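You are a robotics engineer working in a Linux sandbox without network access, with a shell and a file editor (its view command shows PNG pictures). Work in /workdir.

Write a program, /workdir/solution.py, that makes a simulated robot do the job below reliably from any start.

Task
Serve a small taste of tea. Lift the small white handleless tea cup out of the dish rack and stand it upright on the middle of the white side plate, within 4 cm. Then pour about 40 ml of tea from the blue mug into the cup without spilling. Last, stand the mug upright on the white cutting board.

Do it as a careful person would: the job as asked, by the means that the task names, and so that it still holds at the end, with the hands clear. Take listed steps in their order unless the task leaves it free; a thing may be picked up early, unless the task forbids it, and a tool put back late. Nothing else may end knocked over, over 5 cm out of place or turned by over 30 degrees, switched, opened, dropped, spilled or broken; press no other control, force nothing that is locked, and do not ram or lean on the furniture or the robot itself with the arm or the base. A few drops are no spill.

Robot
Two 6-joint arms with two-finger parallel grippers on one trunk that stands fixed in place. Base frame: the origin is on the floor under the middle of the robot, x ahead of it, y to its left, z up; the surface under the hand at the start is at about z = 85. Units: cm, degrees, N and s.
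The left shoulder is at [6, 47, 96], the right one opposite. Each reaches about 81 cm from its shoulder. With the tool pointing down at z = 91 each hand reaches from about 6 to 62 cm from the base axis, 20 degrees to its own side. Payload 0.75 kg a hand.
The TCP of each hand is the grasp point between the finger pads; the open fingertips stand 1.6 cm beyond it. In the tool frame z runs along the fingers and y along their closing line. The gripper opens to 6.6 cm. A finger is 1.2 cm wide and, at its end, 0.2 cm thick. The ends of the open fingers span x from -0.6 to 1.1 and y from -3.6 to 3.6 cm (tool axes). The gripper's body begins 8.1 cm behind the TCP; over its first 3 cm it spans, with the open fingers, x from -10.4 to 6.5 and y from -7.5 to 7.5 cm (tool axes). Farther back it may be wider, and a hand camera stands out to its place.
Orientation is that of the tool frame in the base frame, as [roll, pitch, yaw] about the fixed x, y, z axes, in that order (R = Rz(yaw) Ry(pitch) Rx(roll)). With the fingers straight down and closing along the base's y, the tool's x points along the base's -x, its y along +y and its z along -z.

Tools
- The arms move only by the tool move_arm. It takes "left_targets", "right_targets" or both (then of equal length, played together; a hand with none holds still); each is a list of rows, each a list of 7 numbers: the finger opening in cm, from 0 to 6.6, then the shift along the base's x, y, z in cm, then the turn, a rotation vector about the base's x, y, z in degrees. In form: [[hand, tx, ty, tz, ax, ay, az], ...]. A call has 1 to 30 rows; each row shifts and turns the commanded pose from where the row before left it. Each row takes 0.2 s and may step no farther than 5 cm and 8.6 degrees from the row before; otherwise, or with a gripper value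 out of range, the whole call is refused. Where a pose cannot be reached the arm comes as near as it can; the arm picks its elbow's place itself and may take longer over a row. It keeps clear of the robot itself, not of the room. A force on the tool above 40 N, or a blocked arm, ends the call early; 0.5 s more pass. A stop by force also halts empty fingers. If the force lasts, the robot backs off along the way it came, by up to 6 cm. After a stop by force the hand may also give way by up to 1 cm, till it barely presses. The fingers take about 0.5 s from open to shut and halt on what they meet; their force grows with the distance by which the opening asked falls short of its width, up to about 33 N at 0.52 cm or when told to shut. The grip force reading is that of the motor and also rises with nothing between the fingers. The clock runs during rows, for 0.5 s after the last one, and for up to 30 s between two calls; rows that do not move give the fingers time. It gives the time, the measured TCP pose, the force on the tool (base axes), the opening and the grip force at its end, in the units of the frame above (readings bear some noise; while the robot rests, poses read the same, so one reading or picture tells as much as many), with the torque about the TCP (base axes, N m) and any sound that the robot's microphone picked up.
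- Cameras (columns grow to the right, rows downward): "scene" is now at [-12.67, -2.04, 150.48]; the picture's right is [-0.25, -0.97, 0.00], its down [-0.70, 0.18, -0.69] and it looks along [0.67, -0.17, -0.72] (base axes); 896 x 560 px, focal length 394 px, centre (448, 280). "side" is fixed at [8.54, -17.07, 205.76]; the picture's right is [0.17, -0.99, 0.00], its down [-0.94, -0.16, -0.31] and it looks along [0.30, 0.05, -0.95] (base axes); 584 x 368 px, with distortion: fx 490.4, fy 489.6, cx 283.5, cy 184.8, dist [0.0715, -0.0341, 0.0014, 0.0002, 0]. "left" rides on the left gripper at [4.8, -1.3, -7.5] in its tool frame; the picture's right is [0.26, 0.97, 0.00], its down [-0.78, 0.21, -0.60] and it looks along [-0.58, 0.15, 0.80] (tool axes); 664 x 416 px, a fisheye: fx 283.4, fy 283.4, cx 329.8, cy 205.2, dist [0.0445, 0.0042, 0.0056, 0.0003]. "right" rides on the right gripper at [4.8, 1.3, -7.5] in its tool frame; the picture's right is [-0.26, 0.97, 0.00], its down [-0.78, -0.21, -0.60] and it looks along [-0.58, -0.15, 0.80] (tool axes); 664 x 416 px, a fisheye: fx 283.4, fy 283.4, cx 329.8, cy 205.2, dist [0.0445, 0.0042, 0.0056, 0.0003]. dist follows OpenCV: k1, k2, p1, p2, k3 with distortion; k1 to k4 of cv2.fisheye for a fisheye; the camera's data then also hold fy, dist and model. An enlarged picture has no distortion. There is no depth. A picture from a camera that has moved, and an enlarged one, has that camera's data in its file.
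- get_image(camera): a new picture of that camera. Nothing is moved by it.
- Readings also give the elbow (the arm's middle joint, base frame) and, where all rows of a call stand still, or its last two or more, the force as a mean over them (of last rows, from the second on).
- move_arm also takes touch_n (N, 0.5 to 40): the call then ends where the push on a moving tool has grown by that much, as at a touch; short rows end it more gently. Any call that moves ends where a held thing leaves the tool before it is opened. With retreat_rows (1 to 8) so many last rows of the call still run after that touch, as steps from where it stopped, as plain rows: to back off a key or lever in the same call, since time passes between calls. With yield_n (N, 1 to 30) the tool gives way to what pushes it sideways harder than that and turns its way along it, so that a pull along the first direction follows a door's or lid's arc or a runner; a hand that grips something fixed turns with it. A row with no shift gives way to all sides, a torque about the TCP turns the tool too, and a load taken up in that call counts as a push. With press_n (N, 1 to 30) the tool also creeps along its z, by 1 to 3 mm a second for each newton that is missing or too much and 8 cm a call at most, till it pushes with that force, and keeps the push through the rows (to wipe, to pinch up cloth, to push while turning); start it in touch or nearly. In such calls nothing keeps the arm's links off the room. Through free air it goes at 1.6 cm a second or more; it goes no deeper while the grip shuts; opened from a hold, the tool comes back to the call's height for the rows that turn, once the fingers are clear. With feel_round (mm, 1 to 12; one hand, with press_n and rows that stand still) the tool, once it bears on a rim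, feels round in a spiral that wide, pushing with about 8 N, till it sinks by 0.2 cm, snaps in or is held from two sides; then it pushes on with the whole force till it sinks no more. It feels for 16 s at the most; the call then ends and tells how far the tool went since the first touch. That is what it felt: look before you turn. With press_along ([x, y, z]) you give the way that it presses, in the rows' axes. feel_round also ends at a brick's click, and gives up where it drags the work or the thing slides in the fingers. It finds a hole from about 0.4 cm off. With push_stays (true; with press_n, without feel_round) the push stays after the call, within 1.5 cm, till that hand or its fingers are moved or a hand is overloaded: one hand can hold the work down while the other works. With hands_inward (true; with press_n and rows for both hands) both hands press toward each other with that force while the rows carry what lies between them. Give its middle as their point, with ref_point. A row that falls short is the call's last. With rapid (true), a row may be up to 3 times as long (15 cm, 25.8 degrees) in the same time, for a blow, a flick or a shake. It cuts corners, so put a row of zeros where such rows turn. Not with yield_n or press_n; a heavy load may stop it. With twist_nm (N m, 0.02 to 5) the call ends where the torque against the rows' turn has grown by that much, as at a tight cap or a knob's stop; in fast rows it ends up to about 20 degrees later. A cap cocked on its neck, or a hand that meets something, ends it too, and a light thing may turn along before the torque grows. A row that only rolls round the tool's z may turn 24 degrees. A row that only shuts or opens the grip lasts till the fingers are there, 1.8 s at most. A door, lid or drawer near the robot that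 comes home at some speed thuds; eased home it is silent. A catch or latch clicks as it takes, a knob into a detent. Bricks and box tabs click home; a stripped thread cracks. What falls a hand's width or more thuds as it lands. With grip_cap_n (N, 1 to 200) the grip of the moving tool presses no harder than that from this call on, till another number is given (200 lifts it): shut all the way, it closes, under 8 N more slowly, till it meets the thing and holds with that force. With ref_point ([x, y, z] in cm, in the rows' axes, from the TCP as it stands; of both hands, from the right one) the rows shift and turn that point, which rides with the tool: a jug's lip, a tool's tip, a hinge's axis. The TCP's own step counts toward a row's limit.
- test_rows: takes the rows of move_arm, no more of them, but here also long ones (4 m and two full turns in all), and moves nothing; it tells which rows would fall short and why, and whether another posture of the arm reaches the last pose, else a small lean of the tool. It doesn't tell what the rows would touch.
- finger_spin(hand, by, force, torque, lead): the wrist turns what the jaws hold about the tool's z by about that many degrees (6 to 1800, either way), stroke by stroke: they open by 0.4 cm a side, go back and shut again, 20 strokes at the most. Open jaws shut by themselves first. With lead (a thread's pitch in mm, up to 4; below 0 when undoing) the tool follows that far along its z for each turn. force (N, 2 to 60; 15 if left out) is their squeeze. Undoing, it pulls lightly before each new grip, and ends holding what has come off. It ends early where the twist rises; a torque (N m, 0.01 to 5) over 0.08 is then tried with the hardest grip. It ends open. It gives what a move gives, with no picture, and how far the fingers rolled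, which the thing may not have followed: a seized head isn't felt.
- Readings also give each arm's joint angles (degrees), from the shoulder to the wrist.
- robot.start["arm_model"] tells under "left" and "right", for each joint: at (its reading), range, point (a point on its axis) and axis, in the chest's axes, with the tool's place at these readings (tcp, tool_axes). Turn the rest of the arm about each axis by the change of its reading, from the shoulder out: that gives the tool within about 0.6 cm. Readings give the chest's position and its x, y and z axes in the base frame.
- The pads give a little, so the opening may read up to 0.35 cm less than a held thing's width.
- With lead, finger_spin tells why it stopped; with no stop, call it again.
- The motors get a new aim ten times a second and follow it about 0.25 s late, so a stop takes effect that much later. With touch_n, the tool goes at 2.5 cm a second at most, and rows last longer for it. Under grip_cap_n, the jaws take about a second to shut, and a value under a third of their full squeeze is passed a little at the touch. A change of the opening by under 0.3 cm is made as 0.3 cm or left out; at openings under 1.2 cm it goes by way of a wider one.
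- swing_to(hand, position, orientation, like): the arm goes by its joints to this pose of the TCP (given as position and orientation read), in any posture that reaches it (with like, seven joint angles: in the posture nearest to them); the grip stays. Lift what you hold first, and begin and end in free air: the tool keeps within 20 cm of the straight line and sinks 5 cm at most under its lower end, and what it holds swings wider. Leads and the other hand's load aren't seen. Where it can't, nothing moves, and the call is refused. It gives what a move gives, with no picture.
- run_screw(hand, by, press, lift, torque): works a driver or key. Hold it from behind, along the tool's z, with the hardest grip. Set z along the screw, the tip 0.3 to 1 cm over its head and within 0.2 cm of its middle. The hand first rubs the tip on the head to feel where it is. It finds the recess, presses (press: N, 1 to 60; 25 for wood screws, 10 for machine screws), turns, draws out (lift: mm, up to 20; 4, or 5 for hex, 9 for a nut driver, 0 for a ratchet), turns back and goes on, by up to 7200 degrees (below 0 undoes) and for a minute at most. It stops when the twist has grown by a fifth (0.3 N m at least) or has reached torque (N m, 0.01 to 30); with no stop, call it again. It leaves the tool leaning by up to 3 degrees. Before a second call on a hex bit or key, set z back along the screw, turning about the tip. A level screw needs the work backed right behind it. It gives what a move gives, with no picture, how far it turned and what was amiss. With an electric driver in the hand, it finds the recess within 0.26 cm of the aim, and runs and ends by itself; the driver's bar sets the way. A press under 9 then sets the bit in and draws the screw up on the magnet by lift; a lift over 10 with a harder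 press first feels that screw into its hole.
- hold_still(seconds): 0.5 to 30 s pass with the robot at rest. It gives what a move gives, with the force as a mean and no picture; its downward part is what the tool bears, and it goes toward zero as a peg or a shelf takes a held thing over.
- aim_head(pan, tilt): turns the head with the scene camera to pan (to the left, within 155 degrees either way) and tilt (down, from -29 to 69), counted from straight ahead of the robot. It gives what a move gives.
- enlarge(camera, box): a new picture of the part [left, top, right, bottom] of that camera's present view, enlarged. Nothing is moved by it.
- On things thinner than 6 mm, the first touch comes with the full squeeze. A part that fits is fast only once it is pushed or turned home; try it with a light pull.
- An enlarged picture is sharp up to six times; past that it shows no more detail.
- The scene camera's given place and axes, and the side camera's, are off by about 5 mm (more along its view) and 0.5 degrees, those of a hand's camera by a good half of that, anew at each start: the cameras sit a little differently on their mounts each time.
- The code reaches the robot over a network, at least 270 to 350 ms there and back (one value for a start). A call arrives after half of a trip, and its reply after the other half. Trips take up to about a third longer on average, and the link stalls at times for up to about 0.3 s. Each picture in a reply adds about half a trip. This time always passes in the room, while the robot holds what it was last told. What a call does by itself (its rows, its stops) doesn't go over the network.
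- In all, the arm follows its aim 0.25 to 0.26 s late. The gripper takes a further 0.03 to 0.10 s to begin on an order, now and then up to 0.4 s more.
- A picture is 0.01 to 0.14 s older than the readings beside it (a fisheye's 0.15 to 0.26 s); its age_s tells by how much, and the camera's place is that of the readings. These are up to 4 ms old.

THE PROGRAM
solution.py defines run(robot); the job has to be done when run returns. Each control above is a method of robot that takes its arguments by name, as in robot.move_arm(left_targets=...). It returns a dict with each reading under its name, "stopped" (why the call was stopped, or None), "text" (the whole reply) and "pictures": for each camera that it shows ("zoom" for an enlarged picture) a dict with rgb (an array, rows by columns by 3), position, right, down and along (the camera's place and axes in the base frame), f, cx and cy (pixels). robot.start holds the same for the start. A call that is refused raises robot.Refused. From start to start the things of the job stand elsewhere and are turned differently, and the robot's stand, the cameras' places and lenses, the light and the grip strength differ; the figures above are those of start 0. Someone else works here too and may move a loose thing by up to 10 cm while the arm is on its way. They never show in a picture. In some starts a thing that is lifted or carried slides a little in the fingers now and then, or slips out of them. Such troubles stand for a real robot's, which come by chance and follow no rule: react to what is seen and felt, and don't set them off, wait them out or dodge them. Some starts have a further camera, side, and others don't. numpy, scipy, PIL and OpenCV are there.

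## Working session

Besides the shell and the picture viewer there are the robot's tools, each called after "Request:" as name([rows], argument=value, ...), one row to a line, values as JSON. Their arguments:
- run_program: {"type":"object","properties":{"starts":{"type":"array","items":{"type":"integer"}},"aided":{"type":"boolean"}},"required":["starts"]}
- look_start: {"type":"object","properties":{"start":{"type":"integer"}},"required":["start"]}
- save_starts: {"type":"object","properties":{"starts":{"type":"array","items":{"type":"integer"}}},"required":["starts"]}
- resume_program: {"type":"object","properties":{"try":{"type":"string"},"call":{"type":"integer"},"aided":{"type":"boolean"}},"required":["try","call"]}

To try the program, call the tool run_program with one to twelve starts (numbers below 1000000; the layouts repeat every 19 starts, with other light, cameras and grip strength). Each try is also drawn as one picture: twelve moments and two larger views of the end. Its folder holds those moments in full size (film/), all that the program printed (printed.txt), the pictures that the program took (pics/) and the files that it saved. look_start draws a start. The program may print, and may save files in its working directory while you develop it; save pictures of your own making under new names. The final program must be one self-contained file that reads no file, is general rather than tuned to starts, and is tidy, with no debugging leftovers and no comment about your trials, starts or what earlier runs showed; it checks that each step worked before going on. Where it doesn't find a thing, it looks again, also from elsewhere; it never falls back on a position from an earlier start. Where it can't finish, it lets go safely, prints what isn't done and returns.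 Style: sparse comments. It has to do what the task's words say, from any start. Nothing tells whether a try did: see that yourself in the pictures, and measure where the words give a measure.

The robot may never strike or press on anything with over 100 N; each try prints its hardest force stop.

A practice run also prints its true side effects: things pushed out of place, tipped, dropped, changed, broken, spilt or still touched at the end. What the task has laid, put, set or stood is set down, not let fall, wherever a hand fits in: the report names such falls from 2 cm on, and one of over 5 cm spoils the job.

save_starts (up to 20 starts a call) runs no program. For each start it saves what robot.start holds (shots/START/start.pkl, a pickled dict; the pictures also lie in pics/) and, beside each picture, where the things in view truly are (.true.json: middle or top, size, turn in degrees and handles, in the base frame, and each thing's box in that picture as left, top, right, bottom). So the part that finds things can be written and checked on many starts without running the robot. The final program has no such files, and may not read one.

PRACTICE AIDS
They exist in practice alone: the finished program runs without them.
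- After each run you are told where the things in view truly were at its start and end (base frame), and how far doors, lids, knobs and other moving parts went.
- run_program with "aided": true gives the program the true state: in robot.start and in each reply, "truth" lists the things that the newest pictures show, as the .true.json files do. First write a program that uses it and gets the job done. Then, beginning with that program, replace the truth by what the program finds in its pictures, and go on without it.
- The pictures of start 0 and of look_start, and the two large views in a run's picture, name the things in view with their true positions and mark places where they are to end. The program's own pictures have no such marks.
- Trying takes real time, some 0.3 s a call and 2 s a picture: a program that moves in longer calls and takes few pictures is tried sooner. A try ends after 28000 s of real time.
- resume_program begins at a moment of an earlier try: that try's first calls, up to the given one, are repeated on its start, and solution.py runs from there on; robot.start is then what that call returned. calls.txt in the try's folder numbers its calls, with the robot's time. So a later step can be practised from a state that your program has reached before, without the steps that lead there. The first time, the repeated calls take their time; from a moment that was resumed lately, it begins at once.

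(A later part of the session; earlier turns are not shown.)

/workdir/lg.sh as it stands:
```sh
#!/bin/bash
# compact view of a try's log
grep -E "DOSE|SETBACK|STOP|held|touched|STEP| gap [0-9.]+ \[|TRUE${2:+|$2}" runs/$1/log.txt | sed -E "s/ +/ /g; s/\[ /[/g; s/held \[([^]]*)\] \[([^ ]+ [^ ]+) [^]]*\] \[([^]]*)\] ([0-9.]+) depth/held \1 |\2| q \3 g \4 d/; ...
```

Request:
run_program(starts=[166,176,177,178,179,180,181,182,183,184,185,186], aided=true)

```text
start 166: the program ran to its end; ended at 423 s after 265 calls; force stops 0; side effects: none; picture: runs/035_start166/film.png
truly, at the start (base frame, cm): small tea cup middle [58.0, -7.8, 93.2], turned -90.0 degrees; side plate top [37.2, 18.1, 85.6], turned -109.0 degrees; mug middle [31.5, -18.2, 89.7], turned 151.0 degrees; board top [40.7, -46.9, 86.1], turned -40.0 degrees; beaded rice bowl middle [62.1, -16.3, 123.6], turned -60.0 degrees; plastic board middle [40.7, -46.9, 85.5], turned -40.0 degrees; beaded rice bowl middle [60.3, -17.8, 92.8], turned -90.0 degrees; dish rack middle [63.0, -4.3, 106.0], turned -90.0 degrees; side plate middle [37.2, 18.1, 86.0], turned -109.0 degrees
truly, at the end (base frame, cm): small tea cup middle [36.7, 17.6, 89.1], turned -50.0 degrees; side plate top [37.2, 18.1, 85.6], turned -109.0 degrees; mug middle [39.7, -48.1, 90.8], turned -100.0 degrees; board top [40.7, -46.9, 86.1], turned -40.0 degrees; plastic board middle [40.7, -46.9, 85.5], turned -40.0 degrees; side plate middle [37.2, 18.1, 86.0], turned -109.0 degrees
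truly, parts that move: rice cooker heat dial turns from 210 (shut) to 0 (open) degrees: 210 at the start, 210 to 210 on the way, 210 at the end; left store cupboard door turns from 0 (shut) to 108 (open) degrees: 0 at the start, 0 to 0 on the way, 0 at the end
Done: about 36 ml in the cup.

start 176: the program ran to its end; ended at 352 s after 235 calls; force stops 0; side effects: none; picture: runs/035_start176/film.png
truly, at the start (base frame, cm): small tea cup middle [58.0, -2.8, 93.2], turned -90.0 degrees; side plate top [34.7, 20.8, 85.6], turned 79.0 degrees; mug middle [36.2, -3.8, 89.7], turned -47.0 degrees; board top [38.0, -40.1, 86.1], turned -108.0 degrees; beaded rice bowl middle [62.1, -11.3, 123.6], turned -60.0 degrees; side plate middle [34.7, 20.8, 86.0], turned 79.0 degrees; dish rack middle [63.0, 0.8, 106.0], turned -90.0 degrees; beaded rice bowl middle [60.3, -12.8, 92.8], turned -90.0 degrees; cream soup bowl middle [60.2, 6.5, 97.8], turned -90.0 degrees; plastic board middle [38.0, -40.1, 85.5], turned -108.0 degrees; cream soup bowl middle [60.2, 6.4, 96.4], turned -90.0 degrees; cream soup bowl middle [60.2, 6.5, 95.1], turned -90.0 degrees; cream soup bowl middle [60.3, 6.5, 93.7], turned -90.0 degrees; cream soup bowl middle [60.3, 6.5, 92.4], turned -90.0 degrees
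truly, at the end (base frame, cm): small tea cup middle [34.4, 21.2, 89.1], turned -41.0 degrees; side plate top [34.7, 20.8, 85.6], turned 79.0 degrees; mug middle [39.2, -38.4, 90.8], turned 52.0 degrees; plastic board middle [38.0, -40.1, 85.5], turned -108.0 degrees; side plate middle [34.7, 20.8, 86.0], turned 79.0 degrees; scrubbing brush middle [63.0, -52.7, 89.2], turned -90.0 degrees
truly, parts that move: rice cooker heat dial turns from 210 (shut) to 0 (open) degrees: 210 at the start, 210 to 210 on the way, 210 at the end; left store cupboard door turns from 0 (shut) to 108 (open) degrees: 0 at the start, 0 to 0 on the way, 0 at the end
Done: about 38 ml in the cup.

start 177: the program ran to its end; ended at 316 s after 210 calls; force stops 0; side effects: none; picture: runs/035_start177/film.png
truly, at the start (base frame, cm): small tea cup middle [58.0, -2.8, 93.2], turned -90.0 degrees; side plate top [35.9, 15.2, 85.6], turned 16.0 degrees; mug middle [41.8, -7.1, 89.7], turned -91.0 degrees; board top [41.0, -42.2, 86.1], turned 105.0 degrees; beaded rice bowl middle [62.1, -11.3, 123.6], turned -60.0 degrees; plastic board middle [41.0, -42.2, 85.5], turned 105.0 degrees; beaded rice bowl middle [60.3, -12.8, 92.8], turned -90.0 degrees; dish rack middle [63.0, 0.7, 106.0], turned -90.0 degrees
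truly, at the end (base frame, cm): small tea cup middle [35.9, 14.1, 89.1], turned -40.0 degrees; side plate top [35.9, 15.2, 85.6], turned 17.0 degrees; mug middle [40.2, -39.8, 90.8], turned 124.0 degrees; board top [41.0, -42.2, 86.1], turned 105.0 degrees; plastic board middle [41.0, -42.2, 85.5], turned 105.0 degrees; side plate middle [35.9, 15.2, 86.0], turned 17.0 degrees; scrubbing brush middle [63.0, -52.7, 89.2], turned -90.0 degrees
truly, parts that move: rice cooker heat dial turns from 210 (shut) to 0 (open) degrees: 210 at the start, 210 to 210 on the way, 210 at the end; left store cupboard door turns from 0 (shut) to 108 (open) degrees: 0 at the start, 0 to 0 on the way, 0 at the end
Done: about 41 ml in the cup.

start 178: the program ran to its end; ended at 404 s after 256 calls; force stops 0; side effects: none; picture: runs/035_start178/film.png
truly, at the start (base frame, cm): small tea cup middle [58.0, -2.8, 93.2], turned -90.0 degrees; side plate top [37.8, 17.5, 85.6], turned -85.0 degrees; mug middle [42.9, -14.4, 89.7], turned 36.0 degrees; board top [40.8, -34.4, 86.1], turned -175.0 degrees; beaded rice bowl middle [62.1, -11.3, 123.6], turned -60.0 degrees; dish rack middle [63.0, 0.7, 106.0], turned -90.0 degrees; plastic board middle [40.8, -34.4, 85.5], turned -175.0 degrees; beaded rice bowl middle [60.3, -12.8, 92.8], turned -90.0 degrees; side plate middle [37.8, 17.5, 86.0], turned -85.0 degrees; cream soup bowl middle [60.2, 6.5, 97.8], turned -90.0 degrees; cream soup bowl middle [60.2, 6.4, 96.4], turned -90.0 degrees
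truly, at the end (base frame, cm): small tea cup middle [37.8, 18.1, 89.1], turned -35.0 degrees; side plate top [37.8, 17.5, 85.6], turned -84.0 degrees; mug middle [40.8, -33.4, 90.8], turned 94.0 degrees; board top [40.8, -34.4, 86.1], turned -175.0 degrees; plastic board middle [40.8, -34.4, 85.5], turned -175.0 degrees; side plate middle [37.8, 17.5, 86.0], turned -84.0 degrees; scrubbing brush middle [63.0, -52.7, 89.2], turned -90.0 degrees
truly, parts that move: rice cooker heat dial turns from 210 (shut) to 0 (open) degrees: 210 at the start, 210 to 210 on the way, 210 at the end; left store cupboard door turns from 0 (shut) to 108 (open) degrees: 0 at the start, 0 to 0 on the way, 0 at the end
Done: about 38 ml in the cup.

start 179: the program ran to its end; ended at 400 s after 263 calls; force stops 0; side effects: none; picture: runs/035_start179/film.png
truly, at the start (base frame, cm): small tea cup middle [58.0, -2.8, 93.2], turned -90.0 degrees; side plate top [34.7, 23.2, 85.6], turned 101.0 degrees; mug middle [38.7, -3.8, 89.7], turned -122.0 degrees; board top [47.4, -39.8, 86.1], turned 87.0 degrees; side plate middle [34.7, 23.2, 86.0], turned 101.0 degrees; beaded rice bowl middle [62.1, -11.3, 123.6], turned -60.0 degrees; dish rack middle [63.0, 0.7, 106.0], turned -90.0 degrees; cream soup bowl middle [60.2, 6.5, 97.8], turned -90.0 degrees; cream soup bowl middle [60.2, 6.4, 96.4], turned -90.0 degrees; cream soup bowl middle [60.2, 6.5, 95.1], turned -90.0 degrees; cream soup bowl middle [60.3, 6.5, 93.7], turned -90.0 degrees; cream soup bowl middle [60.3, 6.5, 92.4], turned -90.0 degrees; beaded rice bowl middle [60.3, -12.8, 92.8], turned -90.0 degrees
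truly, at the end (base frame, cm): small tea cup middle [34.3, 23.8, 89.1], turned -43.0 degrees; side plate top [34.7, 23.2, 85.6], turned 101.0 degrees; mug middle [47.5, -42.2, 90.8], turned -96.0 degrees; board top [47.4, -39.8, 86.1], turned 87.0 degrees; plastic board middle [47.4, -39.8, 85.5], turned 87.0 degrees; side plate middle [34.7, 23.2, 86.0], turned 101.0 degrees
truly, parts that move: rice cooker heat dial turns from 210 (shut) to 0 (open) degrees: 210 at the start, 210 to 210 on the way, 210 at the end; left store cupboard door turns from 0 (shut) to 108 (open) degrees: 0 at the start, 0 to 0 on the way, 0 at the end
Done: about 45 ml in the cup.

start 180: the program ran to its end; ended at 413 s after 258 calls; force stops 0; side effects: none; picture: runs/035_start180/film.png
truly, at the start (base frame, cm): small tea cup middle [58.0, -2.8, 93.2], turned -90.0 degrees; side plate top [38.8, 16.0, 85.6], turned 11.0 degrees; mug middle [40.8, -16.1, 89.7], turned -166.0 degrees; board top [39.5, -40.9, 86.1], turned 33.0 degrees; beaded rice bowl middle [62.1, -11.3, 123.6], turned -60.0 degrees; dish rack middle [63.0, 0.8, 106.0], turned -90.0 degrees; beaded rice bowl middle [60.3, -12.8, 92.8], turned -90.0 degrees; plastic board middle [39.5, -40.9, 85.5], turned 33.0 degrees; cream soup bowl middle [60.2, 6.5, 97.8], turned -90.0 degrees; cream soup bowl middle [60.2, 6.4, 96.4], turned -90.0 degrees; cream soup bowl middle [60.2, 6.5, 95.1], turned -90.0 degrees
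truly, at the end (base frame, cm): small tea cup middle [38.6, 15.6, 89.1], turned -55.0 degrees; side plate top [38.8, 16.0, 85.6], turned 11.0 degrees; mug middle [38.5, -38.9, 90.8], turned 119.0 degrees; board top [39.5, -40.9, 86.1], turned 33.0 degrees; plastic board middle [39.5, -40.9, 85.5], turned 33.0 degrees; side plate middle [38.8, 16.0, 86.0], turned 11.0 degrees; scrubbing brush middle [63.0, -52.7, 89.2], turned -90.0 degrees
truly, parts that move: rice cooker heat dial turns from 210 (shut) to 0 (open) degrees: 210 at the start, 210 to 210 on the way, 210 at the end; left store cupboard door turns from 0 (shut) to 108 (open) degrees: 0 at the start, 0 to 0 on the way, 0 at the end
Done: about 36 ml in the cup.

start 181: the program ran to its end; ended at 458 s after 276 calls; force stops 1, the hardest at 40 N; side effects: none; picture: runs/035_start181/film.png
truly, at the start (base frame, cm): small tea cup middle [58.0, -2.8, 93.2], turned -90.0 degrees; side plate top [36.8, 13.7, 85.6], turned -179.0 degrees; mug middle [45.3, -9.8, 89.7], turned 76.0 degrees; board top [41.8, -41.4, 86.1], turned -114.0 degrees; beaded rice bowl middle [62.1, -11.3, 123.6], turned -60.0 degrees; dish rack middle [63.0, 0.7, 106.0], turned -90.0 degrees; beaded rice bowl middle [60.3, -12.8, 92.8], turned -90.0 degrees; side plate middle [36.8, 13.7, 86.0], turned -179.0 degrees; cream soup bowl middle [60.2, 6.5, 97.8], turned -90.0 degrees; cream soup bowl middle [60.2, 6.4, 96.4], turned -90.0 degrees
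truly, at the end (base frame, cm): small tea cup middle [36.8, 12.6, 89.1], turned -64.0 degrees; side plate top [36.8, 13.7, 85.6], turned -179.0 degrees; mug middle [41.8, -42.4, 90.8], turned -19.0 degrees; board top [41.8, -41.4, 86.1], turned -114.0 degrees; plastic board middle [41.8, -41.4, 85.5], turned -114.0 degrees
truly, parts that move: rice cooker heat dial turns from 210 (shut) to 0 (open) degrees: 210 at the start, 210 to 210 on the way, 210 at the end
Setback: the right arm stopped in row 11 (right hand): the held thing left the tool; the commanded pose is now the measured one
Setback: the cup is not in the hand
Setback: the fingers missed the wall of the cup
Setback: the fingers missed the wall of the cup
Setback: the fingers missed the wall of the cup
Done: about 39 ml in the cup.

start 182: the program ran to its end; ended at 386 s after 259 calls; force stops 0; side effects: none; picture: runs/035_start182/film.png
truly, at the start (base frame, cm): small tea cup middle [58.0, -2.8, 93.2], turned -90.0 degrees; side plate top [37.2, 24.9, 85.6], turned 154.0 degrees; mug middle [34.2, 2.6, 89.7], turned 149.0 degrees; board top [34.7, -33.7, 86.1], turned 86.0 degrees; beaded rice bowl middle [62.1, -11.3, 123.6], turned -60.0 degrees; side plate middle [37.2, 24.9, 86.0], turned 154.0 degrees; dish rack middle [63.0, 0.7, 106.0], turned -90.0 degrees; plastic board middle [34.7, -33.7, 85.5], turned 86.0 degrees; beaded rice bowl middle [60.3, -12.8, 92.8], turned -90.0 degrees; cream soup bowl middle [60.2, 6.5, 97.8], turned -90.0 degrees; cream soup bowl middle [60.2, 6.4, 96.4], turned -90.0 degrees; cream soup bowl middle [60.2, 6.5, 95.1], turned -90.0 degrees; cream soup bowl middle [60.3, 6.5, 93.7], turned -90.0 degrees
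truly, at the end (base frame, cm): small tea cup middle [37.0, 25.4, 89.1], turned -48.0 degrees; side plate top [37.2, 24.9, 85.6], turned 154.0 degrees; mug middle [35.1, -36.4, 90.8], turned -87.0 degrees; board top [34.7, -33.7, 86.1], turned 86.0 degrees; plastic board middle [34.7, -33.7, 85.5], turned 86.0 degrees; side plate middle [37.2, 24.9, 86.0], turned 154.0 degrees
truly, parts that move: rice cooker heat dial turns from 210 (shut) to 0 (open) degrees: 210 at the start, 210 to 210 on the way, 210 at the end; left store cupboard door turns from 0 (shut) to 108 (open) degrees: 0 at the start, 0 to 0 on the way, 0 at the end
Setback: the mug has slid in the fingers
Done: about 40 ml in the cup.

start 183: the program ran to its end; ended at 338 s after 211 calls; force stops 0; side effects: none; picture: runs/035_start183/film.png
truly, at the start (base frame, cm): small tea cup middle [58.0, -2.8, 93.2], turned -90.0 degrees; side plate top [40.4, 10.7, 85.6], turned -89.0 degrees; mug middle [36.5, -7.6, 89.7], turned 73.0 degrees; board top [36.0, -38.7, 86.1], turned 101.0 degrees; beaded rice bowl middle [62.1, -11.3, 123.6], turned -60.0 degrees; plastic board middle [36.0, -38.7, 85.5], turned 101.0 degrees; dish rack middle [63.0, 0.7, 106.0], turned -90.0 degrees; beaded rice bowl middle [60.3, -12.8, 92.8], turned -90.0 degrees; cream soup bowl middle [60.2, 6.5, 97.8], turned -90.0 degrees; side plate middle [40.4, 10.7, 86.0], turned -89.0 degrees; cream soup bowl middle [60.2, 6.4, 96.4], turned -90.0 degrees
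truly, at the end (base frame, cm): small tea cup middle [38.6, 9.2, 89.1], turned -59.0 degrees; side plate top [40.4, 10.7, 85.6], turned -89.0 degrees; mug middle [36.9, -40.5, 90.8], turned -58.0 degrees; board top [36.0, -38.7, 86.1], turned 101.0 degrees; plastic board middle [36.0, -38.7, 85.5], turned 101.0 degrees; scrubbing brush middle [63.0, -52.7, 89.2], turned -90.0 degrees
truly, parts that move: rice cooker heat dial turns from 210 (shut) to 0 (open) degrees: 210 at the start, 210 to 210 on the way, 210 at the end; left store cupboard door turns from 0 (shut) to 108 (open) degrees: 0 at the start, 0 to 0 on the way, 0 at the end
Done: about 40 ml in the cup.

start 184: the program ran to its end; ended at 446 s after 272 calls; force stops 0; side effects: none; picture: runs/035_start184/film.png
truly, at the start (base frame, cm): small tea cup middle [58.0, -2.8, 93.2], turned -90.0 degrees; side plate top [38.9, 18.8, 85.6], turned -81.0 degrees; mug middle [36.0, -6.5, 89.7], turned 142.0 degrees; board top [38.4, -33.8, 86.1], turned 175.0 degrees; beaded rice bowl middle [62.1, -11.3, 123.6], turned -60.0 degrees; side plate middle [38.9, 18.8, 86.0], turned -81.0 degrees; plastic board middle [38.4, -33.8, 85.5], turned 175.0 degrees; dish rack middle [63.0, 0.8, 106.0], turned -90.0 degrees; cream soup bowl middle [60.2, 6.5, 97.8], turned -90.0 degrees; beaded rice bowl middle [60.3, -12.8, 92.8], turned -90.0 degrees; cream soup bowl middle [60.2, 6.4, 96.4], turned -90.0 degrees; cream soup bowl middle [60.2, 6.5, 95.1], turned -90.0 degrees; cream soup bowl middle [60.3, 6.5, 93.7], turned -90.0 degrees; cream soup bowl middle [60.3, 6.5, 92.4], turned -90.0 degrees
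truly, at the end (base frame, cm): small tea cup middle [38.7, 20.0, 89.1], turned -32.0 degrees; side plate top [38.9, 18.8, 85.6], turned -81.0 degrees; mug middle [38.4, -35.8, 90.8], turned -84.0 degrees; board top [38.4, -33.8, 86.1], turned 175.0 degrees; plastic board middle [38.4, -33.8, 85.5], turned 175.0 degrees; side plate middle [38.9, 18.8, 86.0], turned -81.0 degrees; scrubbing brush middle [63.0, -52.7, 89.2], turned -90.0 degrees
truly, parts that move: rice cooker heat dial turns from 210 (shut) to 0 (open) degrees: 210 at the start, 210 to 210 on the way, 210 at the end; left store cupboard door turns from 0 (shut) to 108 (open) degrees: 0 at the start, 0 to 0 on the way, 0 at the end
Setback: the cup is not where it was
Done: about 41 ml in the cup.

start 185: the program ran to its end; ended at 569 s after 352 calls; force stops 1, the hardest at 48 N; side effects: none; picture: runs/035_start185/film.png
truly, at the start (base frame, cm): small tea cup middle [58.0, -7.8, 93.2], turned -90.0 degrees; side plate top [37.2, 18.1, 85.6], turned -109.0 degrees; mug middle [31.5, -18.2, 89.7], turned 151.0 degrees; board top [40.7, -46.9, 86.1], turned -40.0 degrees; beaded rice bowl middle [62.1, -16.3, 123.6], turned -60.0 degrees; dish rack middle [63.0, -4.2, 106.0], turned -90.0 degrees; beaded rice bowl middle [60.3, -17.8, 92.8], turned -90.0 degrees; plastic board middle [40.7, -46.9, 85.5], turned -40.0 degrees; side plate middle [37.2, 18.1, 86.0], turned -109.0 degrees; cream soup bowl middle [60.2, 1.5, 97.8], turned -90.0 degrees
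truly, at the end (base frame, cm): small tea cup middle [36.9, 18.7, 89.1], turned -26.0 degrees; side plate top [37.2, 18.1, 85.6], turned -109.0 degrees; mug middle [39.7, -47.9, 90.8], turned -101.0 degrees; board top [40.7, -46.9, 86.1], turned -40.0 degrees; plastic board middle [40.7, -46.9, 85.5], turned -40.0 degrees; side plate middle [37.2, 18.1, 86.0], turned -109.0 degrees
truly, parts that move: rice cooker heat dial turns from 210 (shut) to 0 (open) degrees: 210 at the start, 210 to 210 on the way, 210 at the end; left store cupboard door turns from 0 (shut) to 108 (open) degrees: 0 at the start, 0 to 0 on the way, 0 at the end; right store cupboard door turns from 0 (shut) to 108 (open) degrees: 0 at the start, 0 to 0 on the way, 0 at the end
Setback: the cup is not where it was
Setback: the mug has slid in the fingers
Setback: the mug has slid in the fingers
Setback: the mug has slid in the fingers
Done: about 44 ml in the cup.

start 186: the program ran to its end; ended at 425 s after 276 calls; force stops 0; side effects: none; picture: runs/035_start186/film.png
truly, at the start (base frame, cm): small tea cup middle [58.0, 2.2, 93.2], turned -90.0 degrees; side plate top [36.7, 22.1, 85.6], turned 9.0 degrees; mug middle [39.5, -6.3, 89.7], turned 179.0 degrees; board top [39.8, -36.2, 86.1], turned 37.0 degrees; beaded rice bowl middle [62.1, -6.3, 123.6], turned -60.0 degrees; side plate middle [36.7, 22.1, 86.0], turned 9.0 degrees; plastic board middle [39.8, -36.2, 85.5], turned 37.0 degrees; beaded rice bowl middle [60.3, -7.8, 92.8], turned -90.0 degrees; dish rack middle [63.0, 5.7, 106.0], turned -90.0 degrees
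truly, at the end (base frame, cm): small tea cup middle [35.9, 22.6, 89.1], turned -75.0 degrees; side plate top [36.7, 22.1, 85.6], turned 9.0 degrees; mug middle [40.4, -38.7, 90.8], turned -93.0 degrees; board top [39.8, -36.2, 86.1], turned 37.0 degrees; plastic board middle [39.8, -36.2, 85.5], turned 37.0 degrees; side plate middle [36.7, 22.1, 86.0], turned 9.0 degrees; scrubbing brush middle [63.0, -47.7, 89.2], turned -90.0 degrees
truly, parts that move: rice cooker heat dial turns from 210 (shut) to 0 (open) degrees: 210 at the start, 210 to 210 on the way, 210 at the end; left store cupboard door turns from 0 (shut) to 108 (open) degrees: 0 at the start, 0 to 0 on the way, 0 at the end
Setback: the cup is not where it was
Done: about 44 ml in the cup.
```

```bash
cd /workdir && ls && wc -l src/*.py solution.py && ./lg.sh 035_start181
```

```text
arm1.py
build.py
dev.py
dry.py
dry0.py
e1.py
e10.py
e2.py
e3.py
e4.py
e5.py
e6.py
e7.py
e8.py
e9.py
ed.py
kin0.py
lev.py
lev2.py
lev3.py
lev4.py
lg.sh
lib0.py
mont.py
pics
pour_run.sh
pourpics.py
runs
shots
solution.py
src
src_v4
src_v5
start0
t.py
tab.py
tab2.py
th.py
tl.py
tm.py
tv1.py
tv2.py
tv3.py
tv4.py
tv5.py
tv6.py
vis0.py
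x1.py
x2.py
x3.py
x4.py
x5.py
   119 src/a_geom.py
   262 src/b_vis.py
   242 src/c_arm.py
   194 src/d_plan.py
   454 src/e_job.py
  1282 solution.py
  2553 total
cup on the middle of the plate
 gap 0.81 [0.03 0.26 0.49]
STOP stopped in row 11 right hand: the held thing left the tool; the commanded pose is now the measured one [55.89 -2.81 100.71] 57.2
SETBACK the right arm stopped in row 11 right hand: the held thing left the tool; the commanded pose is now the measured one
SETBACK in let_go the cup is not in the hand
cup on the middle of the plate
SETBACK the fingers missed the wall of the cup
cup on the middle of the plate
SETBACK the fingers missed the wall of the cup
cup on the middle of the plate
SETBACK the fingers missed the wall of the cup
cup on the middle of the plate
 gap 0.58 [0.27 0.24 1.03]
 TRUE lifted [ cup [55.9 -3.4 100.5] -94.0 3 96.8 mug [45.3 -9.8 89.7] 76.0 0 85.0]
STOP stopped in row 8 right hand: the force on the tool passed its limit at 40 N the readings are from after the stop; the commanded pose is now the m
 TRUE drawn [ cup [46.0 -3.4 101.7] -93.0 4 97.9 mug [45.3 -9.8 89.7] 76.0 0 85.0]
 TRUE over [ cup [36.6 13.3 92.0] -63.0 6 88.2 mug [45.3 -9.8 89.7] 76.0 0 85.0]
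 touched [0.07 0.11 0.97]
tea in the cup
 gap 0.61 [-0.01 0.04 0.05]
 TRUE taken [ cup [36.8 12.6 89.1] -64.0 0 85.6 mug [44.9 -9.9 93.5] 74.0 5 88.4]
 held 0.38 0.29 -0.03 |2.49 0.05| q 0.35 0.32 0.17 0.17 g 0.61 d 3.83
 held 0.37 0.27 0.06 |2.58 0.38| q 0.44 0.41 0.24 0.12 g 0.61 d 3.78
 held 0.35 0.27 -0.03 |2.92 0.7| q 0.35 0.42 0.16 0.08 g 0.61 d 3.81
 held 0.39 0.3 -0.03 |3.05 0.84| q 0.36 0.45 0.19 0.17 g 0.61 d 3.84
 held 0.28 0.12 0.16 |-4.21 -0.97| q 0.48 0.46 0.23 0.1 g 0.49 d 3.68
 TRUE over [ cup [36.8 12.6 89.1] -64.0 0 85.6 mug [31.9 -2.0 93.2] 21.0 4 88.2]
 touched [0.03 0.12 0.05]
tea in the cup
 gap 0.38 [-0.14 -0.03 0.12]
 TRUE taken [ cup [36.8 12.6 89.1] -64.0 0 85.6 mug [31.9 -2.1 92.7] 20.0 3 87.8]
 held -0.13 -0.19 0.18 |-2.4 0.9| q 0.49 0.47 0.26 0.09 g 0.38 d 3.62
 held -0.06 -0.25 1.21 |-4.06 1.65| q 0.39 0.48 0.35 0.17 g 0.38 d 2.41
 held 0.04 -0.27 0.01 |-3.33 1.99| q 0.46 0.44 0.17 0.17 g 0.38 d 2.39
 held 0.07 -0.26 -0.01 |-3.29 2.16| q 0.47 0.5 0.2 0.17 g 0.35 d 2.4
 held 0.05 -0.23 0.04 |-3.15 1.76| q 0.44 0.42 0.28 0.12 g 0.35 d 2.36
 held 0.11 -0.19 -0.05 |-3.41 1.73| q 0.49 0.46 0.16 0.08 g 0.35 d 2.42
 held 0.06 -0.21 0.05 |-3.48 1.68| q 0.5 0.45 0.15 0.11 g 0.35 d 2.37
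DOSE tea 61.6 wanted 24.8 peak 80.2 tilt 62.3 poured 31.8 total 31.8 lag -1.5
 held 0.14 -0.26 0.5  |-2.66 1.58| q 0.42 0.49 0.38 0.12 g 0.35 d 1.87
 held 0.13 -0.24 -0.03 |-2.68 1.4| q 0.49 0.45 0.33 0.12 g 0.35 d 1.9
DOSE tea 29.8 wanted 7.4 peak 80.8 tilt 62.0 poured 7.4 total 39.2 lag -1.8
 held 0.18 -0.29 0.  |-3.6 1.51| q 0.44 0.45 0.29 0.15 g 0.35 d 1.9
 held 0.03 -0.29 0.02 |-4.1 0.63| q 0.43 0.42 0.17 0.17 g 0.38 d 1.88
 held -0. -0.2 -0.11 |-2.99 1.6| q 0.52 0.38 0.18 0.12 g 0.35 d 1.98
 TRUE over [ cup [36.8 12.6 89.1] -64.0 0 85.6 mug [32.3 -1.3 93.2] 31.0 4 88.1]
 touched [0.06 0.05 0.32]
mug on the board
 gap 0.46 [0.16 0.12 -0.08]
 TRUE taken [ cup [36.8 12.6 89.1] -64.0 0 85.6 mug [32.3 -0.9 92.9] 37.0 7 87.6]
 held 0.17 0.33 0.05 |-0.81 1.51| q 0.48 0.42 0.13 0.12 g 0.38 d 3.75
 held 0.19 0.27 -0.19 |-1.23 -3.87| q 0.38 0.35 0.17 0.11 g 0.38 d 3.94
 held 0.21 0.27 0.36 |-4.01 1.19| q 0.37 0.32 0.17 0.07 g 0.38 d 3.59
 held 0.22 0.26 -0.09 |-3.68 0.88| q 0.44 0.22 0.15 0.14 g 0.38 d 3.67
 held 0.22 0.3 0.02 |-3.34 0.96| q 0.53 0.36 0.15 0.17 g 0.38 d 3.65
 held 0.21 0.26 -0.03 |-3.14 1.13| q 0.53 0.42 0.16 0.14 g 0.38 d 3.69
 held 0.24 0.26 -0.01 |-3.09 1.52| q 0.56 0.4 0.17 0.11 g 0.38 d 3.7
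 held 0.23 0.24 0.04 |-3.27 0.97| q 0.54 0.37 0.11 0.13 g 0.38 d 3.66
 held 0.23 0.27 -0.01 |-3.01 1.41| q 0.55 0.42 0.13 0.09 g 0.38 d 3.67
 held 0.22 0.27 0.01 |-3.22 0.9| q 0.57 0.41 0.13 0.13 g 0.38 d 3.66
 held 0.21 0.26 -0.03 |-3.21 0.81| q 0.56 0.48 0.13 0.12 g 0.38 d 3.7
 TRUE over [ cup [36.8 12.6 89.1] -64.0 0 85.6 mug [42.1 -42.8 94.5] -20.0 6 89.3]
 touched [0.09 0.11 -1.74]
```

```bash
cd /workdir && cat src/e_job.py
```

```text
# ---------------------------------------------------------------- the job

CUP_GRIPS = [Grip(CUP, out, flip, CUP.pinch) for out in range(0, 360, 30) for flip in (-1, 1)]
MUG_GRIPS = [Grip(MUG, s * out, flip, MUG.pinch) for s in (-1, 1) for out in range(60, 180, 22) for flip in (-1, 1)]
POUR_GRIPS = [Grip(MUG, s * out, -1, MUG.pinch) for s in (-1, 1) for out in (60, 75, 90, 105, 120)]
HEAD_VIEWS = (-6, 45), (-25, 50), (15, 50)
FINDERS = {'plate': find_plate, 'board': find_board, 'rack': find_rack}
DOWNWARD = rot_y(180)
ROUNDS = 18


class Job:
    def __init__(self, robot):
        self.robot = robot
        self.left, self.right = self.arms = Arm(robot, 'left'), Arm(robot, 'right')
        self.world = World()
        self.camera, self.view = None, None
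        self.in_mug, self.in_cup = None, 0.0
        self.lag = 0.0  # degrees of tilt that a dose needs beyond the model's

    def planner(self, arm):
        return Planner(self.world, arm)

    # ---- looking

    def zoom(self, centre, radius):
        half = self.view['f'] * radius / norm(centre - self.view['position'])
        uv, size = project(self.view, centre), self.view['rgb'].shape[1::-1]
        box = np.r_[np.clip(uv - half, 0, np.subtract(size, 16)), np.clip(uv + half, 16, size)]
        return self.robot.enlarge(camera=self.camera, box=[int(v) for v in box])['pictures']['zoom']

    def examine(self, kind, guess, span, tilt=1):
        """Look closely for a standing vessel near guess and note it; gives the picture and the rim as fitted."""
        guess = np.r_[guess[:2], self.world.rim_height(kind, guess)]
        pic = self.zoom(guess - UP * (kind is MUG) * 2, kind.radius + 3 + span / 2)
        rim, _, quality = fit_vessel(pic, kind, guess, UP, span, 0.3, tilt)
        eye = pic['position']
        at = eye + (rim - eye) * (guess[2] - eye[2]) / (rim[2] - eye[2])
        log('   examine', kind.name, guess, rim, round(quality, 2)) #D
        unmoved = kind.name in self.world and apart(at, self.world[kind.name].at) < 0.4
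        if quality < (0.2 if unmoved else 0.35):
            return None
        self.world[kind.name] = Place(at)
        return pic, rim

    def search_cup(self):
        """Look where the cup was last, then in the rack, then over the whole counter."""
        if 'cup' in self.world and (found := self.examine(CUP, self.world['cup'].at, 2.5)):
            return found
        areas = [(self.world['rack'].at + [8, 0, RACK_SHELF], (6, 17))]
        areas += [(np.array([38, y, COUNTER + 0.3]), (14, 17)) for y in (15, -15, -45)]
        for centre, span in areas:
            centre = centre + UP * CUP.height
            score, at, _ = search_outline(self.zoom(centre, 22), centre, span, [circles(CUP.edges)], 0.1, 0.12, 0.15)
            log('   cup search', round(score, 2), at) #D
            if score > 0.4 and (found := self.examine(CUP, at, 1.2)):
                return found
        return None

    def locate_cup(self):
        found = self.search_cup()
        if found and self.in_cup:
            tea, seen = read_tea(found[0], CUP, found[1])
            log('   cup holds', round(tea, 1), seen) #D
            self.in_cup = tea if seen else min(self.in_cup, tea)
        return bool(found)

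    def locate_mug(self):
        score, place = find_mug(self.view)
        found = score > 0.4 and (self.examine(MUG, place.at, 1.5) or self.examine(MUG, place.at, 2.5, 12))
        if found:
            self.world['mug'].yaw = find_handle(*found)
            tea, seen = read_tea(found[0], MUG, found[1])
            self.in_mug = tea if seen else self.in_mug
            log('   mug', self.world['mug'], 'tea', round(tea, 1), seen) #D
        return bool(found)

    def locate(self, name):
        if name not in FINDERS:
            return self.world.knows(FINDERS) and (self.locate_mug() if name == 'mug' else self.locate_cup())
        score, place = FINDERS[name](self.view)
        log('  ', name, round(score, 2), place) #D
        if score > 0.5:
            self.world[name] = place
        return score > 0.5

    def seek(self, names, camera='scene'):
        """Update these things from a new picture; gives those that don't show."""
        self.camera, self.view = camera, self.robot.get_image(camera=camera)['pictures'][camera]
        if camera == 'scene':
            self.world['eye'] = Place(np.array(self.view['position'], float))
        return [name for name in names if not self.locate(name)]

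    def survey(self):
        """Find everything with the head's camera; seek what it misses from other angles, then from the hands."""
        for arm in self.arms:
            self.park(arm)
        missing = THINGS
        for pan, tilt in HEAD_VIEWS:
            if missing:
                self.robot.aim_head(pan=pan, tilt=tilt)
                missing = self.seek(missing)
        for arm in self.arms:
            if missing:
                arm.go([(arm.shoulder + [18, -30 * arm.hand, 22], DOWNWARD)], 3.5, 4)
                missing = self.seek(missing, arm.side)
                self.park(arm)
        if missing:
            raise Setback('not found: ' + ', '.join(missing))

    def sight(self, arm, kind, tolerance):
        """Find the vessel with the hand's camera and correct the arm's frame by it."""
        place = self.world[kind.name]
        rim, normal, quality = fit_vessel(arm.picture(), kind, place.at + arm.offset, UP, tolerance + 0.4, 2, 5)
        log('   sight', kind.name, rim - place.at, normal * 57.3, round(quality, 2)) #D
        if quality < 0.5 or angle_between(normal, UP) > 18:
            raise Setback(f'the {kind.name} is not where it was')
        rim = arm.position + align(normal, UP) @ (rim - arm.position)
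        before, arm.offset = arm.offset, rim - place.at
        log('   offset', arm.offset) #D
        if apart(before, arm.offset) > tolerance:
            arm.offset = (before + arm.offset) / 2
            raise Setback(f'the {kind.name} has shifted')
        return shifted_by(place, arm.offset)

    def check_held(self, arm):
        """See that the vessel is still in the fingers; where its rim shows, note any slide and give the fit."""
        grip = arm.holds
        if arm.gap < 0.1:
            arm.holds = None
            raise Setback(f'the {grip.kind.name} is not in the hand')
        if grip.lean:  # the camera has no view of the rim
            return None
        pic, rim, normal = arm.picture(), arm.position + arm.axes @ grip.rim, arm.axes @ grip.axes[2]
        fits = [fit_vessel(pic, grip.kind, rim - normal * slide, normal, 1.2, 1, 6) for slide in (0, 1.2, 2.4, 3.6)]
        seen, seen_normal, quality = max(fits, key=lambda fit: fit[2] - 0.04 * norm(fit[0] - rim))
        log('   held', (seen - rim) @ arm.axes, seen_normal @ arm.axes * 57.3, [round(f[2], 2) for f in fits], arm.gap, 'depth', round(grip.depth + (seen - rim) @ normal, 2)) #D
        if quality < 0.22:
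            return None
        arm.holds = replace(grip, depth=grip.depth + (seen - rim) @ normal)
        return pic, seen, seen_normal

    # ---- moving

    def park(self, arm):
        home = arm.shoulder + [19, 1.5 * arm.hand, 16]
        if norm(arm.position - home) < 5:
            return
        if not self.world.knows():
            arm.go([(home, DOWNWARD)], 3.5, 4)
            return
        if arm.position[0] > self.world['rack'].at[0]:
            clear = np.r_[arm.position[:2], COUNTER + RACK_RAIL + 6]
            arm.go([(clear, arm.axes), (clear - [10, 0, 0], arm.axes)], 1, 2, limit=Arm.REACH)
        here, back = arm.position, unit((home - arm.position) * [1, 1, 0])
        ways = [[(here + UP * max(0, COUNTER + z - here[2]) + back * d, arm.axes), (home, DOWNWARD)]
                for z, d in ((18, 3), (22, 6), (18, 0), (14, 6))]
        arm.run(self.planner(arm).roomiest(ways, 3.5), 4)

    def convey(self, arm, qs, tolerance):
        """Carry in short stretches, so that a vessel that has dropped in the fingers is not dragged along."""
        grip = arm.holds
        if not qs:
            raise Setback(f'no way to carry the {grip.kind.name}')
        path = [position + axes @ grip.rim for position, axes in map(arm.forward, qs)]
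        marks = np.cumsum(norm(np.diff(path, axis=0), axis=1)) // 4.5
        *stretches, last = np.split(np.array(qs), np.flatnonzero(np.diff(marks)) + 2)
        for stretch in stretches:
            arm.follow(stretch)
            if self.check_held(arm) and arm.holds.depth < grip.depth - 1.3:
                raise Setback(f'the {grip.kind.name} has slid in the fingers')
        arm.run(last, tolerance)

    def reach(self, arm, pose, lead):
        """Bring the open hand to the pose by way of a point lead away from it."""
        position, axes = pose
        back = unit((arm.shoulder - position) * [1, 1, 0])
        ways = [[(position + lead + back * d + UP * h, axes), pose] for d, h in ((0, 0), (6, 2), (14, 4))]
        arm.opening = 6.6
        arm.run(self.planner(arm).roomiest(ways, 3), 0.8)

    def clasp(self, arm, grip, place, lead):
        """Close on the vessel's wall; gives the vessel's place as the hand then has it."""
        position, axes = grip.upright(place)
        arm.opening = grip.opening
        arm.go([(position + lead, axes)], 1.2, 0.25, limit=Arm.REACH - 0.8)
        miss = arm.run(arm.route([(position, axes)], 0.7, limit=Arm.REACH), 0.3, corrections=1)
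        if miss[2] > -1.5:
            arm.set_fingers(0)
            log('   gap', arm.gap, arm.position - position) #D
            if 0.1 < arm.gap < 1.8:
                arm.holds = grip
                return shifted_by(place, arm.position - position)
            arm.set_fingers(grip.opening)
        arm.go([(position + lead, axes)], 1, 1, limit=Arm.REACH)
        raise Setback(f'the fingers missed the wall of the {grip.kind.name}')

    def take(self, arm, grip):
        place = shifted_by(self.world[grip.kind.name], arm.offset)
        self.reach(arm, grip.upright(place, grip.depth + 4.3), UP * 4)
        place = self.clasp(arm, grip, self.sight(arm, grip.kind, 2.6), UP * (grip.depth + 2.7))
        arm.go([grip.upright(place, LIFT)], 0.6, 0.5, grip.rim)
        truth(self, 'taken') #D
        if not (self.check_held(arm) or grip.lean) or arm.holds.depth < grip.depth - 1.2:
            self.stand(arm, place)
            raise Setback(f'the {grip.kind.name} has slid in the fingers')

    def take_from_rack(self, arm):
        """Reach in at a slant between the tiers, pinch the cup's side and draw it out over the rail."""
        slant, inward = 42, heading(0)

        def slanted(place):
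            for lean in range(42, 59):
                grip = Grip(CUP, slant + 90, 1, np.interp(lean, (42, 58), (1.3, 0.7)), lean)
                if arm.stretch(*grip.upright(place)) < Arm.REACH:
                    return grip
            raise Setback('the cup is too deep in the rack')

        def swing():
            """The narrower the fingers close, the farther the cup swings toward their line and the lower it hangs."""
            return max(0, 29 - 37 * arm.gap)
        place = shifted_by(self.world['cup'], arm.offset)
        look = place.at + UP * 4.5 - heading(slant) * 4, slanted(place).axes
        self.reach(arm, look, UP * 2 - inward * 10)
        place = self.sight(arm, CUP, 3.6)
        grip = slanted(place)
        place = self.clasp(arm, grip, place, UP * 3.8 - heading(slant) * 1.2)
        # The cup's foot swings forward in this grip, so back off from its neighbours while lifting.
        place, lift = shifted_by(place, -heading(slant) * 0.9), RACK_RAIL - RACK_SHELF + 1
        arm.go([grip.upright(place, 2), grip.upright(place, lift)], 0.8, 0.2, grip.foot, Arm.REACH - 0.6)
        truth(self, 'lifted') #D
        self.check_held(arm)
        out = self.world['cup'].at[0] - self.world['rack'].at[0] + CUP.radius + 2
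        lift += swing() / 25
        arm.go([grip.upright(shifted_by(place, -inward * d), lift + h) for d, h in ((1.2, 0.4), (out, 0.9))],
               0.35, 1, grip.foot, Arm.REACH - 0.6)
        truth(self, 'drawn') #D
        self.check_held(arm)
        arm.holds = replace(grip, lean=grip.lean - swing(), depth=grip.depth - swing() / 20)

    def goals(self, arm, kind, final):
        """Where this arm may stand the vessel, as (cost, place): its final place, or one for the other arm."""
        if not final:
            return self.planner(self.left).handovers(MUG, (-105, -90, -75, 75, 90, 105), arm)
        other = self.planner(self.right if arm is self.left else self.left)
        support = self.world['plate' if kind is CUP else 'board'].at
        at = np.r_[support[:2], self.world.rim_height(kind, support)]
        if kind is CUP:  # the pouring hand needs room in front of the rack
            at[0] -= np.clip(at[0] + 12.5 - self.world['rack'].at[0], 0, 1.3)
        short, yaws = unit((arm.shoulder - at) * [1, 1, 0]), range(0, 360, 10 if kind is CUP else 30)
        options = [(2 * d, Place(at + short * d, yaw)) for d in (0, 1) for yaw in yaws]
        if kind is CUP:
            return options + [(cost, replace(place, yaw=yaw)) for cost, place in other.handovers(CUP, (0,), arm)[:60]
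                              for yaw in range(0, 360, 15)]
        return options + other.handovers(MUG, (-150, -110, -70, 70, 110, 150, 180), arm)

    def put(self, arm, final=True):
        """Carry the vessel to its goal, see that nothing has moved meanwhile, and set it down."""
        kind = arm.holds.kind
        for _ in range(4):
            _, goal, qs = self.planner(arm).carry(arm.holds, self.goals(arm, kind, final), arm.joints)
            log('carry', arm.holds, round(_, 1), goal) #D
            self.convey(arm, qs, 1)
            before = {name: self.world[name].at for name in ('plate', 'board')}
            self.seek(before)
            if all(apart(at, self.world[name].at) < 1.5 for name, at in before.items()):
                break
        self.check_held(arm)
        truth(self, 'over') #D
        self.stand(arm, shifted_by(goal, arm.offset))

    def stand(self, arm, place):
        """Lower the vessel by touch onto this place in the arm's frame, and leave it."""
        arm.lower(arm.holds.upright(place))
        grip, arm.holds = arm.holds, None
        self.world[grip.kind.name] = shifted_by(place, -arm.offset)
        arm.set_fingers(grip.opening)
        back = unit(arm.axes[:, 2] * [1, 1, 0]) * -1.5 if grip.lean else 0
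        arm.go([(arm.position + UP * (grip.depth + 4.5) + back, arm.axes)], 1, 1.5)

    def transfer(self, kind, grips, final=True):
        """Move a free-standing vessel with the arm that does it best; a slanted hand reaches farther."""
        for choice in (grips, [replace(grip, depth=2.2, lean=25) for grip in grips]):
            plans = []
            for arm in self.arms:
                planner, goals = self.planner(arm), self.goals(arm, kind, final)
                plans.append((*planner.pinch(kind, choice, lambda grip, q: planner.carry(grip, goals, q)), arm))
            _, grip, arm = min(plans, key=lambda plan: plan[0])
            log('transfer', [(round(float(p[0]), 1), p[1]) for p in plans]) #D
            if grip:
                self.take(arm, grip)
                return self.put(arm, final)
        raise Setback(f'no way to move the {kind.name}')

    # ---- pouring

    def measure_lip(self, arm):
        """The mug's lip relative to the cup's rim, and its tilt, from the head's camera and the hand's."""
        if not self.examine(CUP, self.world['cup'].at, 2):
            raise Setback('the cup is not where it was')
        held = self.check_held(arm)
        if not held or arm.holds.depth < 0.7:
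            raise Setback('the mug has slid in the fingers')
        cup, (hand_pic, rim, normal) = self.world['cup'].at, held
        # Estimates of the mug's rim minus the cup's, each with its weights
        estimates = [(rim - arm.offset - cup, np.eye(3))]

        def fused():
            return np.linalg.solve(sum(w for _, w in estimates), sum(w @ d for d, w in estimates))
        pic = self.zoom(cup + UP * 4, 9)
        fits = [fit_vessel(pic, MUG, cup + fused(), rot_z(turn) @ normal, 2.8, 1, 5) for turn in (0, -4, 4)]
        seen, seen_normal, quality = max(fits, key=lambda fit: fit[2])
        log('   by arm', fused(), 'by head', seen - cup, 'tilt', round(angle_between(seen_normal, UP), 1), 'hand', round(angle_between(normal, UP), 1), [round(f[2], 2) for f in fits]) #D
        if quality > 0.35:
            view = unit(seen - pic['position'])
            estimates.append((seen - cup, 25 * np.eye(3) - 24.5 * np.outer(view, view)))
            normal = seen_normal
        raised = rim - UP * 0.8
        below, _, quality = fit_rim(hand_pic, whiteness(hand_pic), raised - fused(), UP, CUP.edges[1:], 1.6, 1.5, 4)
        log('   fused', fused(), 'by hand cam', raised - below, round(quality, 2)) #D
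        if quality > 0.25 and norm(raised - below - fused()) < 2.2:
            estimates.append((raised - below, np.diag([4.0, 4.0, 1.0])))
        downhill = unit(normal * normal[2] - UP)
        return fused() + downhill * (MUG.radius - 0.1), angle_between(normal, UP)

    def line_up(self, arm, cup, azimuth):
        """Bring the lip over the cup; gives the cup's place in the arm's frame and the mug's tilt as seen."""
        for _ in range(5):
            arm.go([arm.holds.pouring(cup, azimuth, READY_TILT)], 0.8, 0.3, arm.holds.rim)
            lip, tilt = self.measure_lip(arm)
            cup = arm.position + arm.axes @ arm.holds.lip - lip
            miss = UP * lip_height(READY_TILT) - lip
            log('lip miss', miss, 'tilt', round(tilt, 1)) #D
            if norm(miss[:2]) < 0.5 and -0.7 < miss[2] < 0.4:
                return cup, tilt
        raise Setback('the lip would not line up with the cup')

    def dose(self, arm, cup, azimuth, tilt):
        """Pour once, at first well short of the serving, and learn from what arrives."""
        before = self.in_cup
        wanted = np.clip(0.9 * (SERVING - before), 6, 0.62 * SERVING)
        peak = dose_peak(self.in_mug, wanted) + self.lag
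        self.in_cup += wanted
        tilts = READY_TILT, *dose_tilts(READY_TILT, peak - tilt + READY_TILT)
        arm.trace([arm.holds.pouring(cup, azimuth, t) for t in tilts])
        arm.send([np.zeros(6)] * 12)
        if not self.locate_cup():
            raise Setback('the cup is out of sight')
        poured = max(self.in_cup - before, 0.5)
        log('DOSE tea', round(self.in_mug, 1), 'wanted', round(wanted, 1), 'peak', round(peak, 1), 'tilt', round(tilt, 1), 'poured', round(poured, 1), 'total', round(self.in_cup, 1), 'lag', round(peak - dose_peak(self.in_mug, poured), 1)) #D
        self.lag = peak - dose_peak(self.in_mug, poured) - 0.3
        self.in_mug -= poured

    def pour(self, arm, grip):
        self.take(arm, grip)
        planner = self.planner(arm)
        _, azimuth, qs = planner.approach(arm.holds, arm.joints)
        self.convey(arm, qs, 0.6)
        before = self.world['cup'].at
        if 'cup' in self.seek(('plate', 'cup')) or apart(before, self.world['cup'].at) > 2 or self.cup_miss() > 3.5:
            raise Setback('the cup is not where it was')
        self.check_held(arm)
        cup = self.world['cup'].at + arm.offset + UP * 0.8
        try:
            for _ in range(5):
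                cup, tilt = self.line_up(arm, cup, azimuth)
                self.dose(arm, cup, azimuth, tilt)
                if self.served():
                    break
        finally:
            if grip := arm.holds:
                ways = [[planner.standoff(grip, azimuth), behind] for behind in planner.behind(grip, azimuth)]
                arm.run(planner.roomiest(ways, 1.2, grip), 1)
        self.check_held(arm)
        self.put(arm, self.served())

    # ---- order of work

    def cup_miss(self):
        return apart(self.world['cup'].at, self.world['plate'].at)

    def served(self):
        return self.in_cup > SERVING - 4

    def remaining(self):
        known = self.world.knows()
        steps = (('the cup on the middle of the plate', known and self.cup_miss() < (3.3 if self.in_cup else 2.7)),
                 ('the tea in the cup', self.served()),
                 ('the mug on the board', known and self.world.on_board(self.world['mug'].at, MUG.radius + 1.5)))
        return [step for step, done in steps if not done]

    def advance(self):
        step = self.remaining()[0]
        log('STEP', step) #D
        if 'plate' in step and self.world.in_rack(self.world['cup'].at):
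            self.take_from_rack(self.right)
            self.put(self.right)
        elif 'plate' in step:
            self.transfer(CUP, CUP_GRIPS)
        elif 'tea' in step:
            planner = self.planner(self.left)
            cost, grip = planner.pinch(MUG, POUR_GRIPS, planner.approach)
            log('pour plan', round(cost, 1), grip) #D
            if grip and self.in_mug:
                self.pour(self.left, grip)
            else:
                self.transfer(MUG, MUG_GRIPS, final=False)
        else:
            self.transfer(MUG, MUG_GRIPS)

    def beneath(self, arm):
        """The place right below the held vessel, in the arm's frame."""
        grip = arm.holds
        rim, turn = arm.position + arm.axes @ grip.rim, arm.axes @ grip.axes.T
        height = self.world.rim_height(grip.kind, rim - arm.offset) + arm.offset[2]
        return Place(np.r_[rim[:2], height], bearing(align(turn[:, 2], UP) @ turn[:, 0]))

    def let_go(self, arm):
        """Stand what the arm holds right below; where that is unsafe, try to carry it to its goal first."""
        try:
            self.check_held(arm)
            if not self.planner(arm).may_stand(arm.holds, self.beneath(arm)):
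                self.put(arm, arm.holds.kind is CUP or self.served())
        except Setback as setback:
            print('Setback:', setback)
            log('SETBACK in let_go', setback) #D
        if grip := arm.holds:
            below, rim = self.beneath(arm), arm.position + arm.axes @ grip.rim
            arm.go([grip.upright(below, rim[2] - below.at[2])], 1, 1, grip.rim, Arm.REACH)
            self.stand(arm, below)


def run(robot):
    job, sure = Job(robot), False
    for rounds_left in range(ROUNDS, -1, -1):
        try:
            for arm in job.arms:
                if arm.holds:
                    job.let_go(arm)
            job.survey()
            sure = not (rounds_left and job.remaining())
            if sure:
                break
            job.advance()
        except (Setback, robot.Refused) as setback:
            print('Setback:', setback)
            log('SETBACK', setback) #D
    if job.remaining():
        print('Not done:', ', '.join(job.remaining()))
    elif sure:
        print(f'Done: about {job.in_cup:.0f} ml in the cup.')
    else:
        print('Not done: the last check of the cup and the mug')
```

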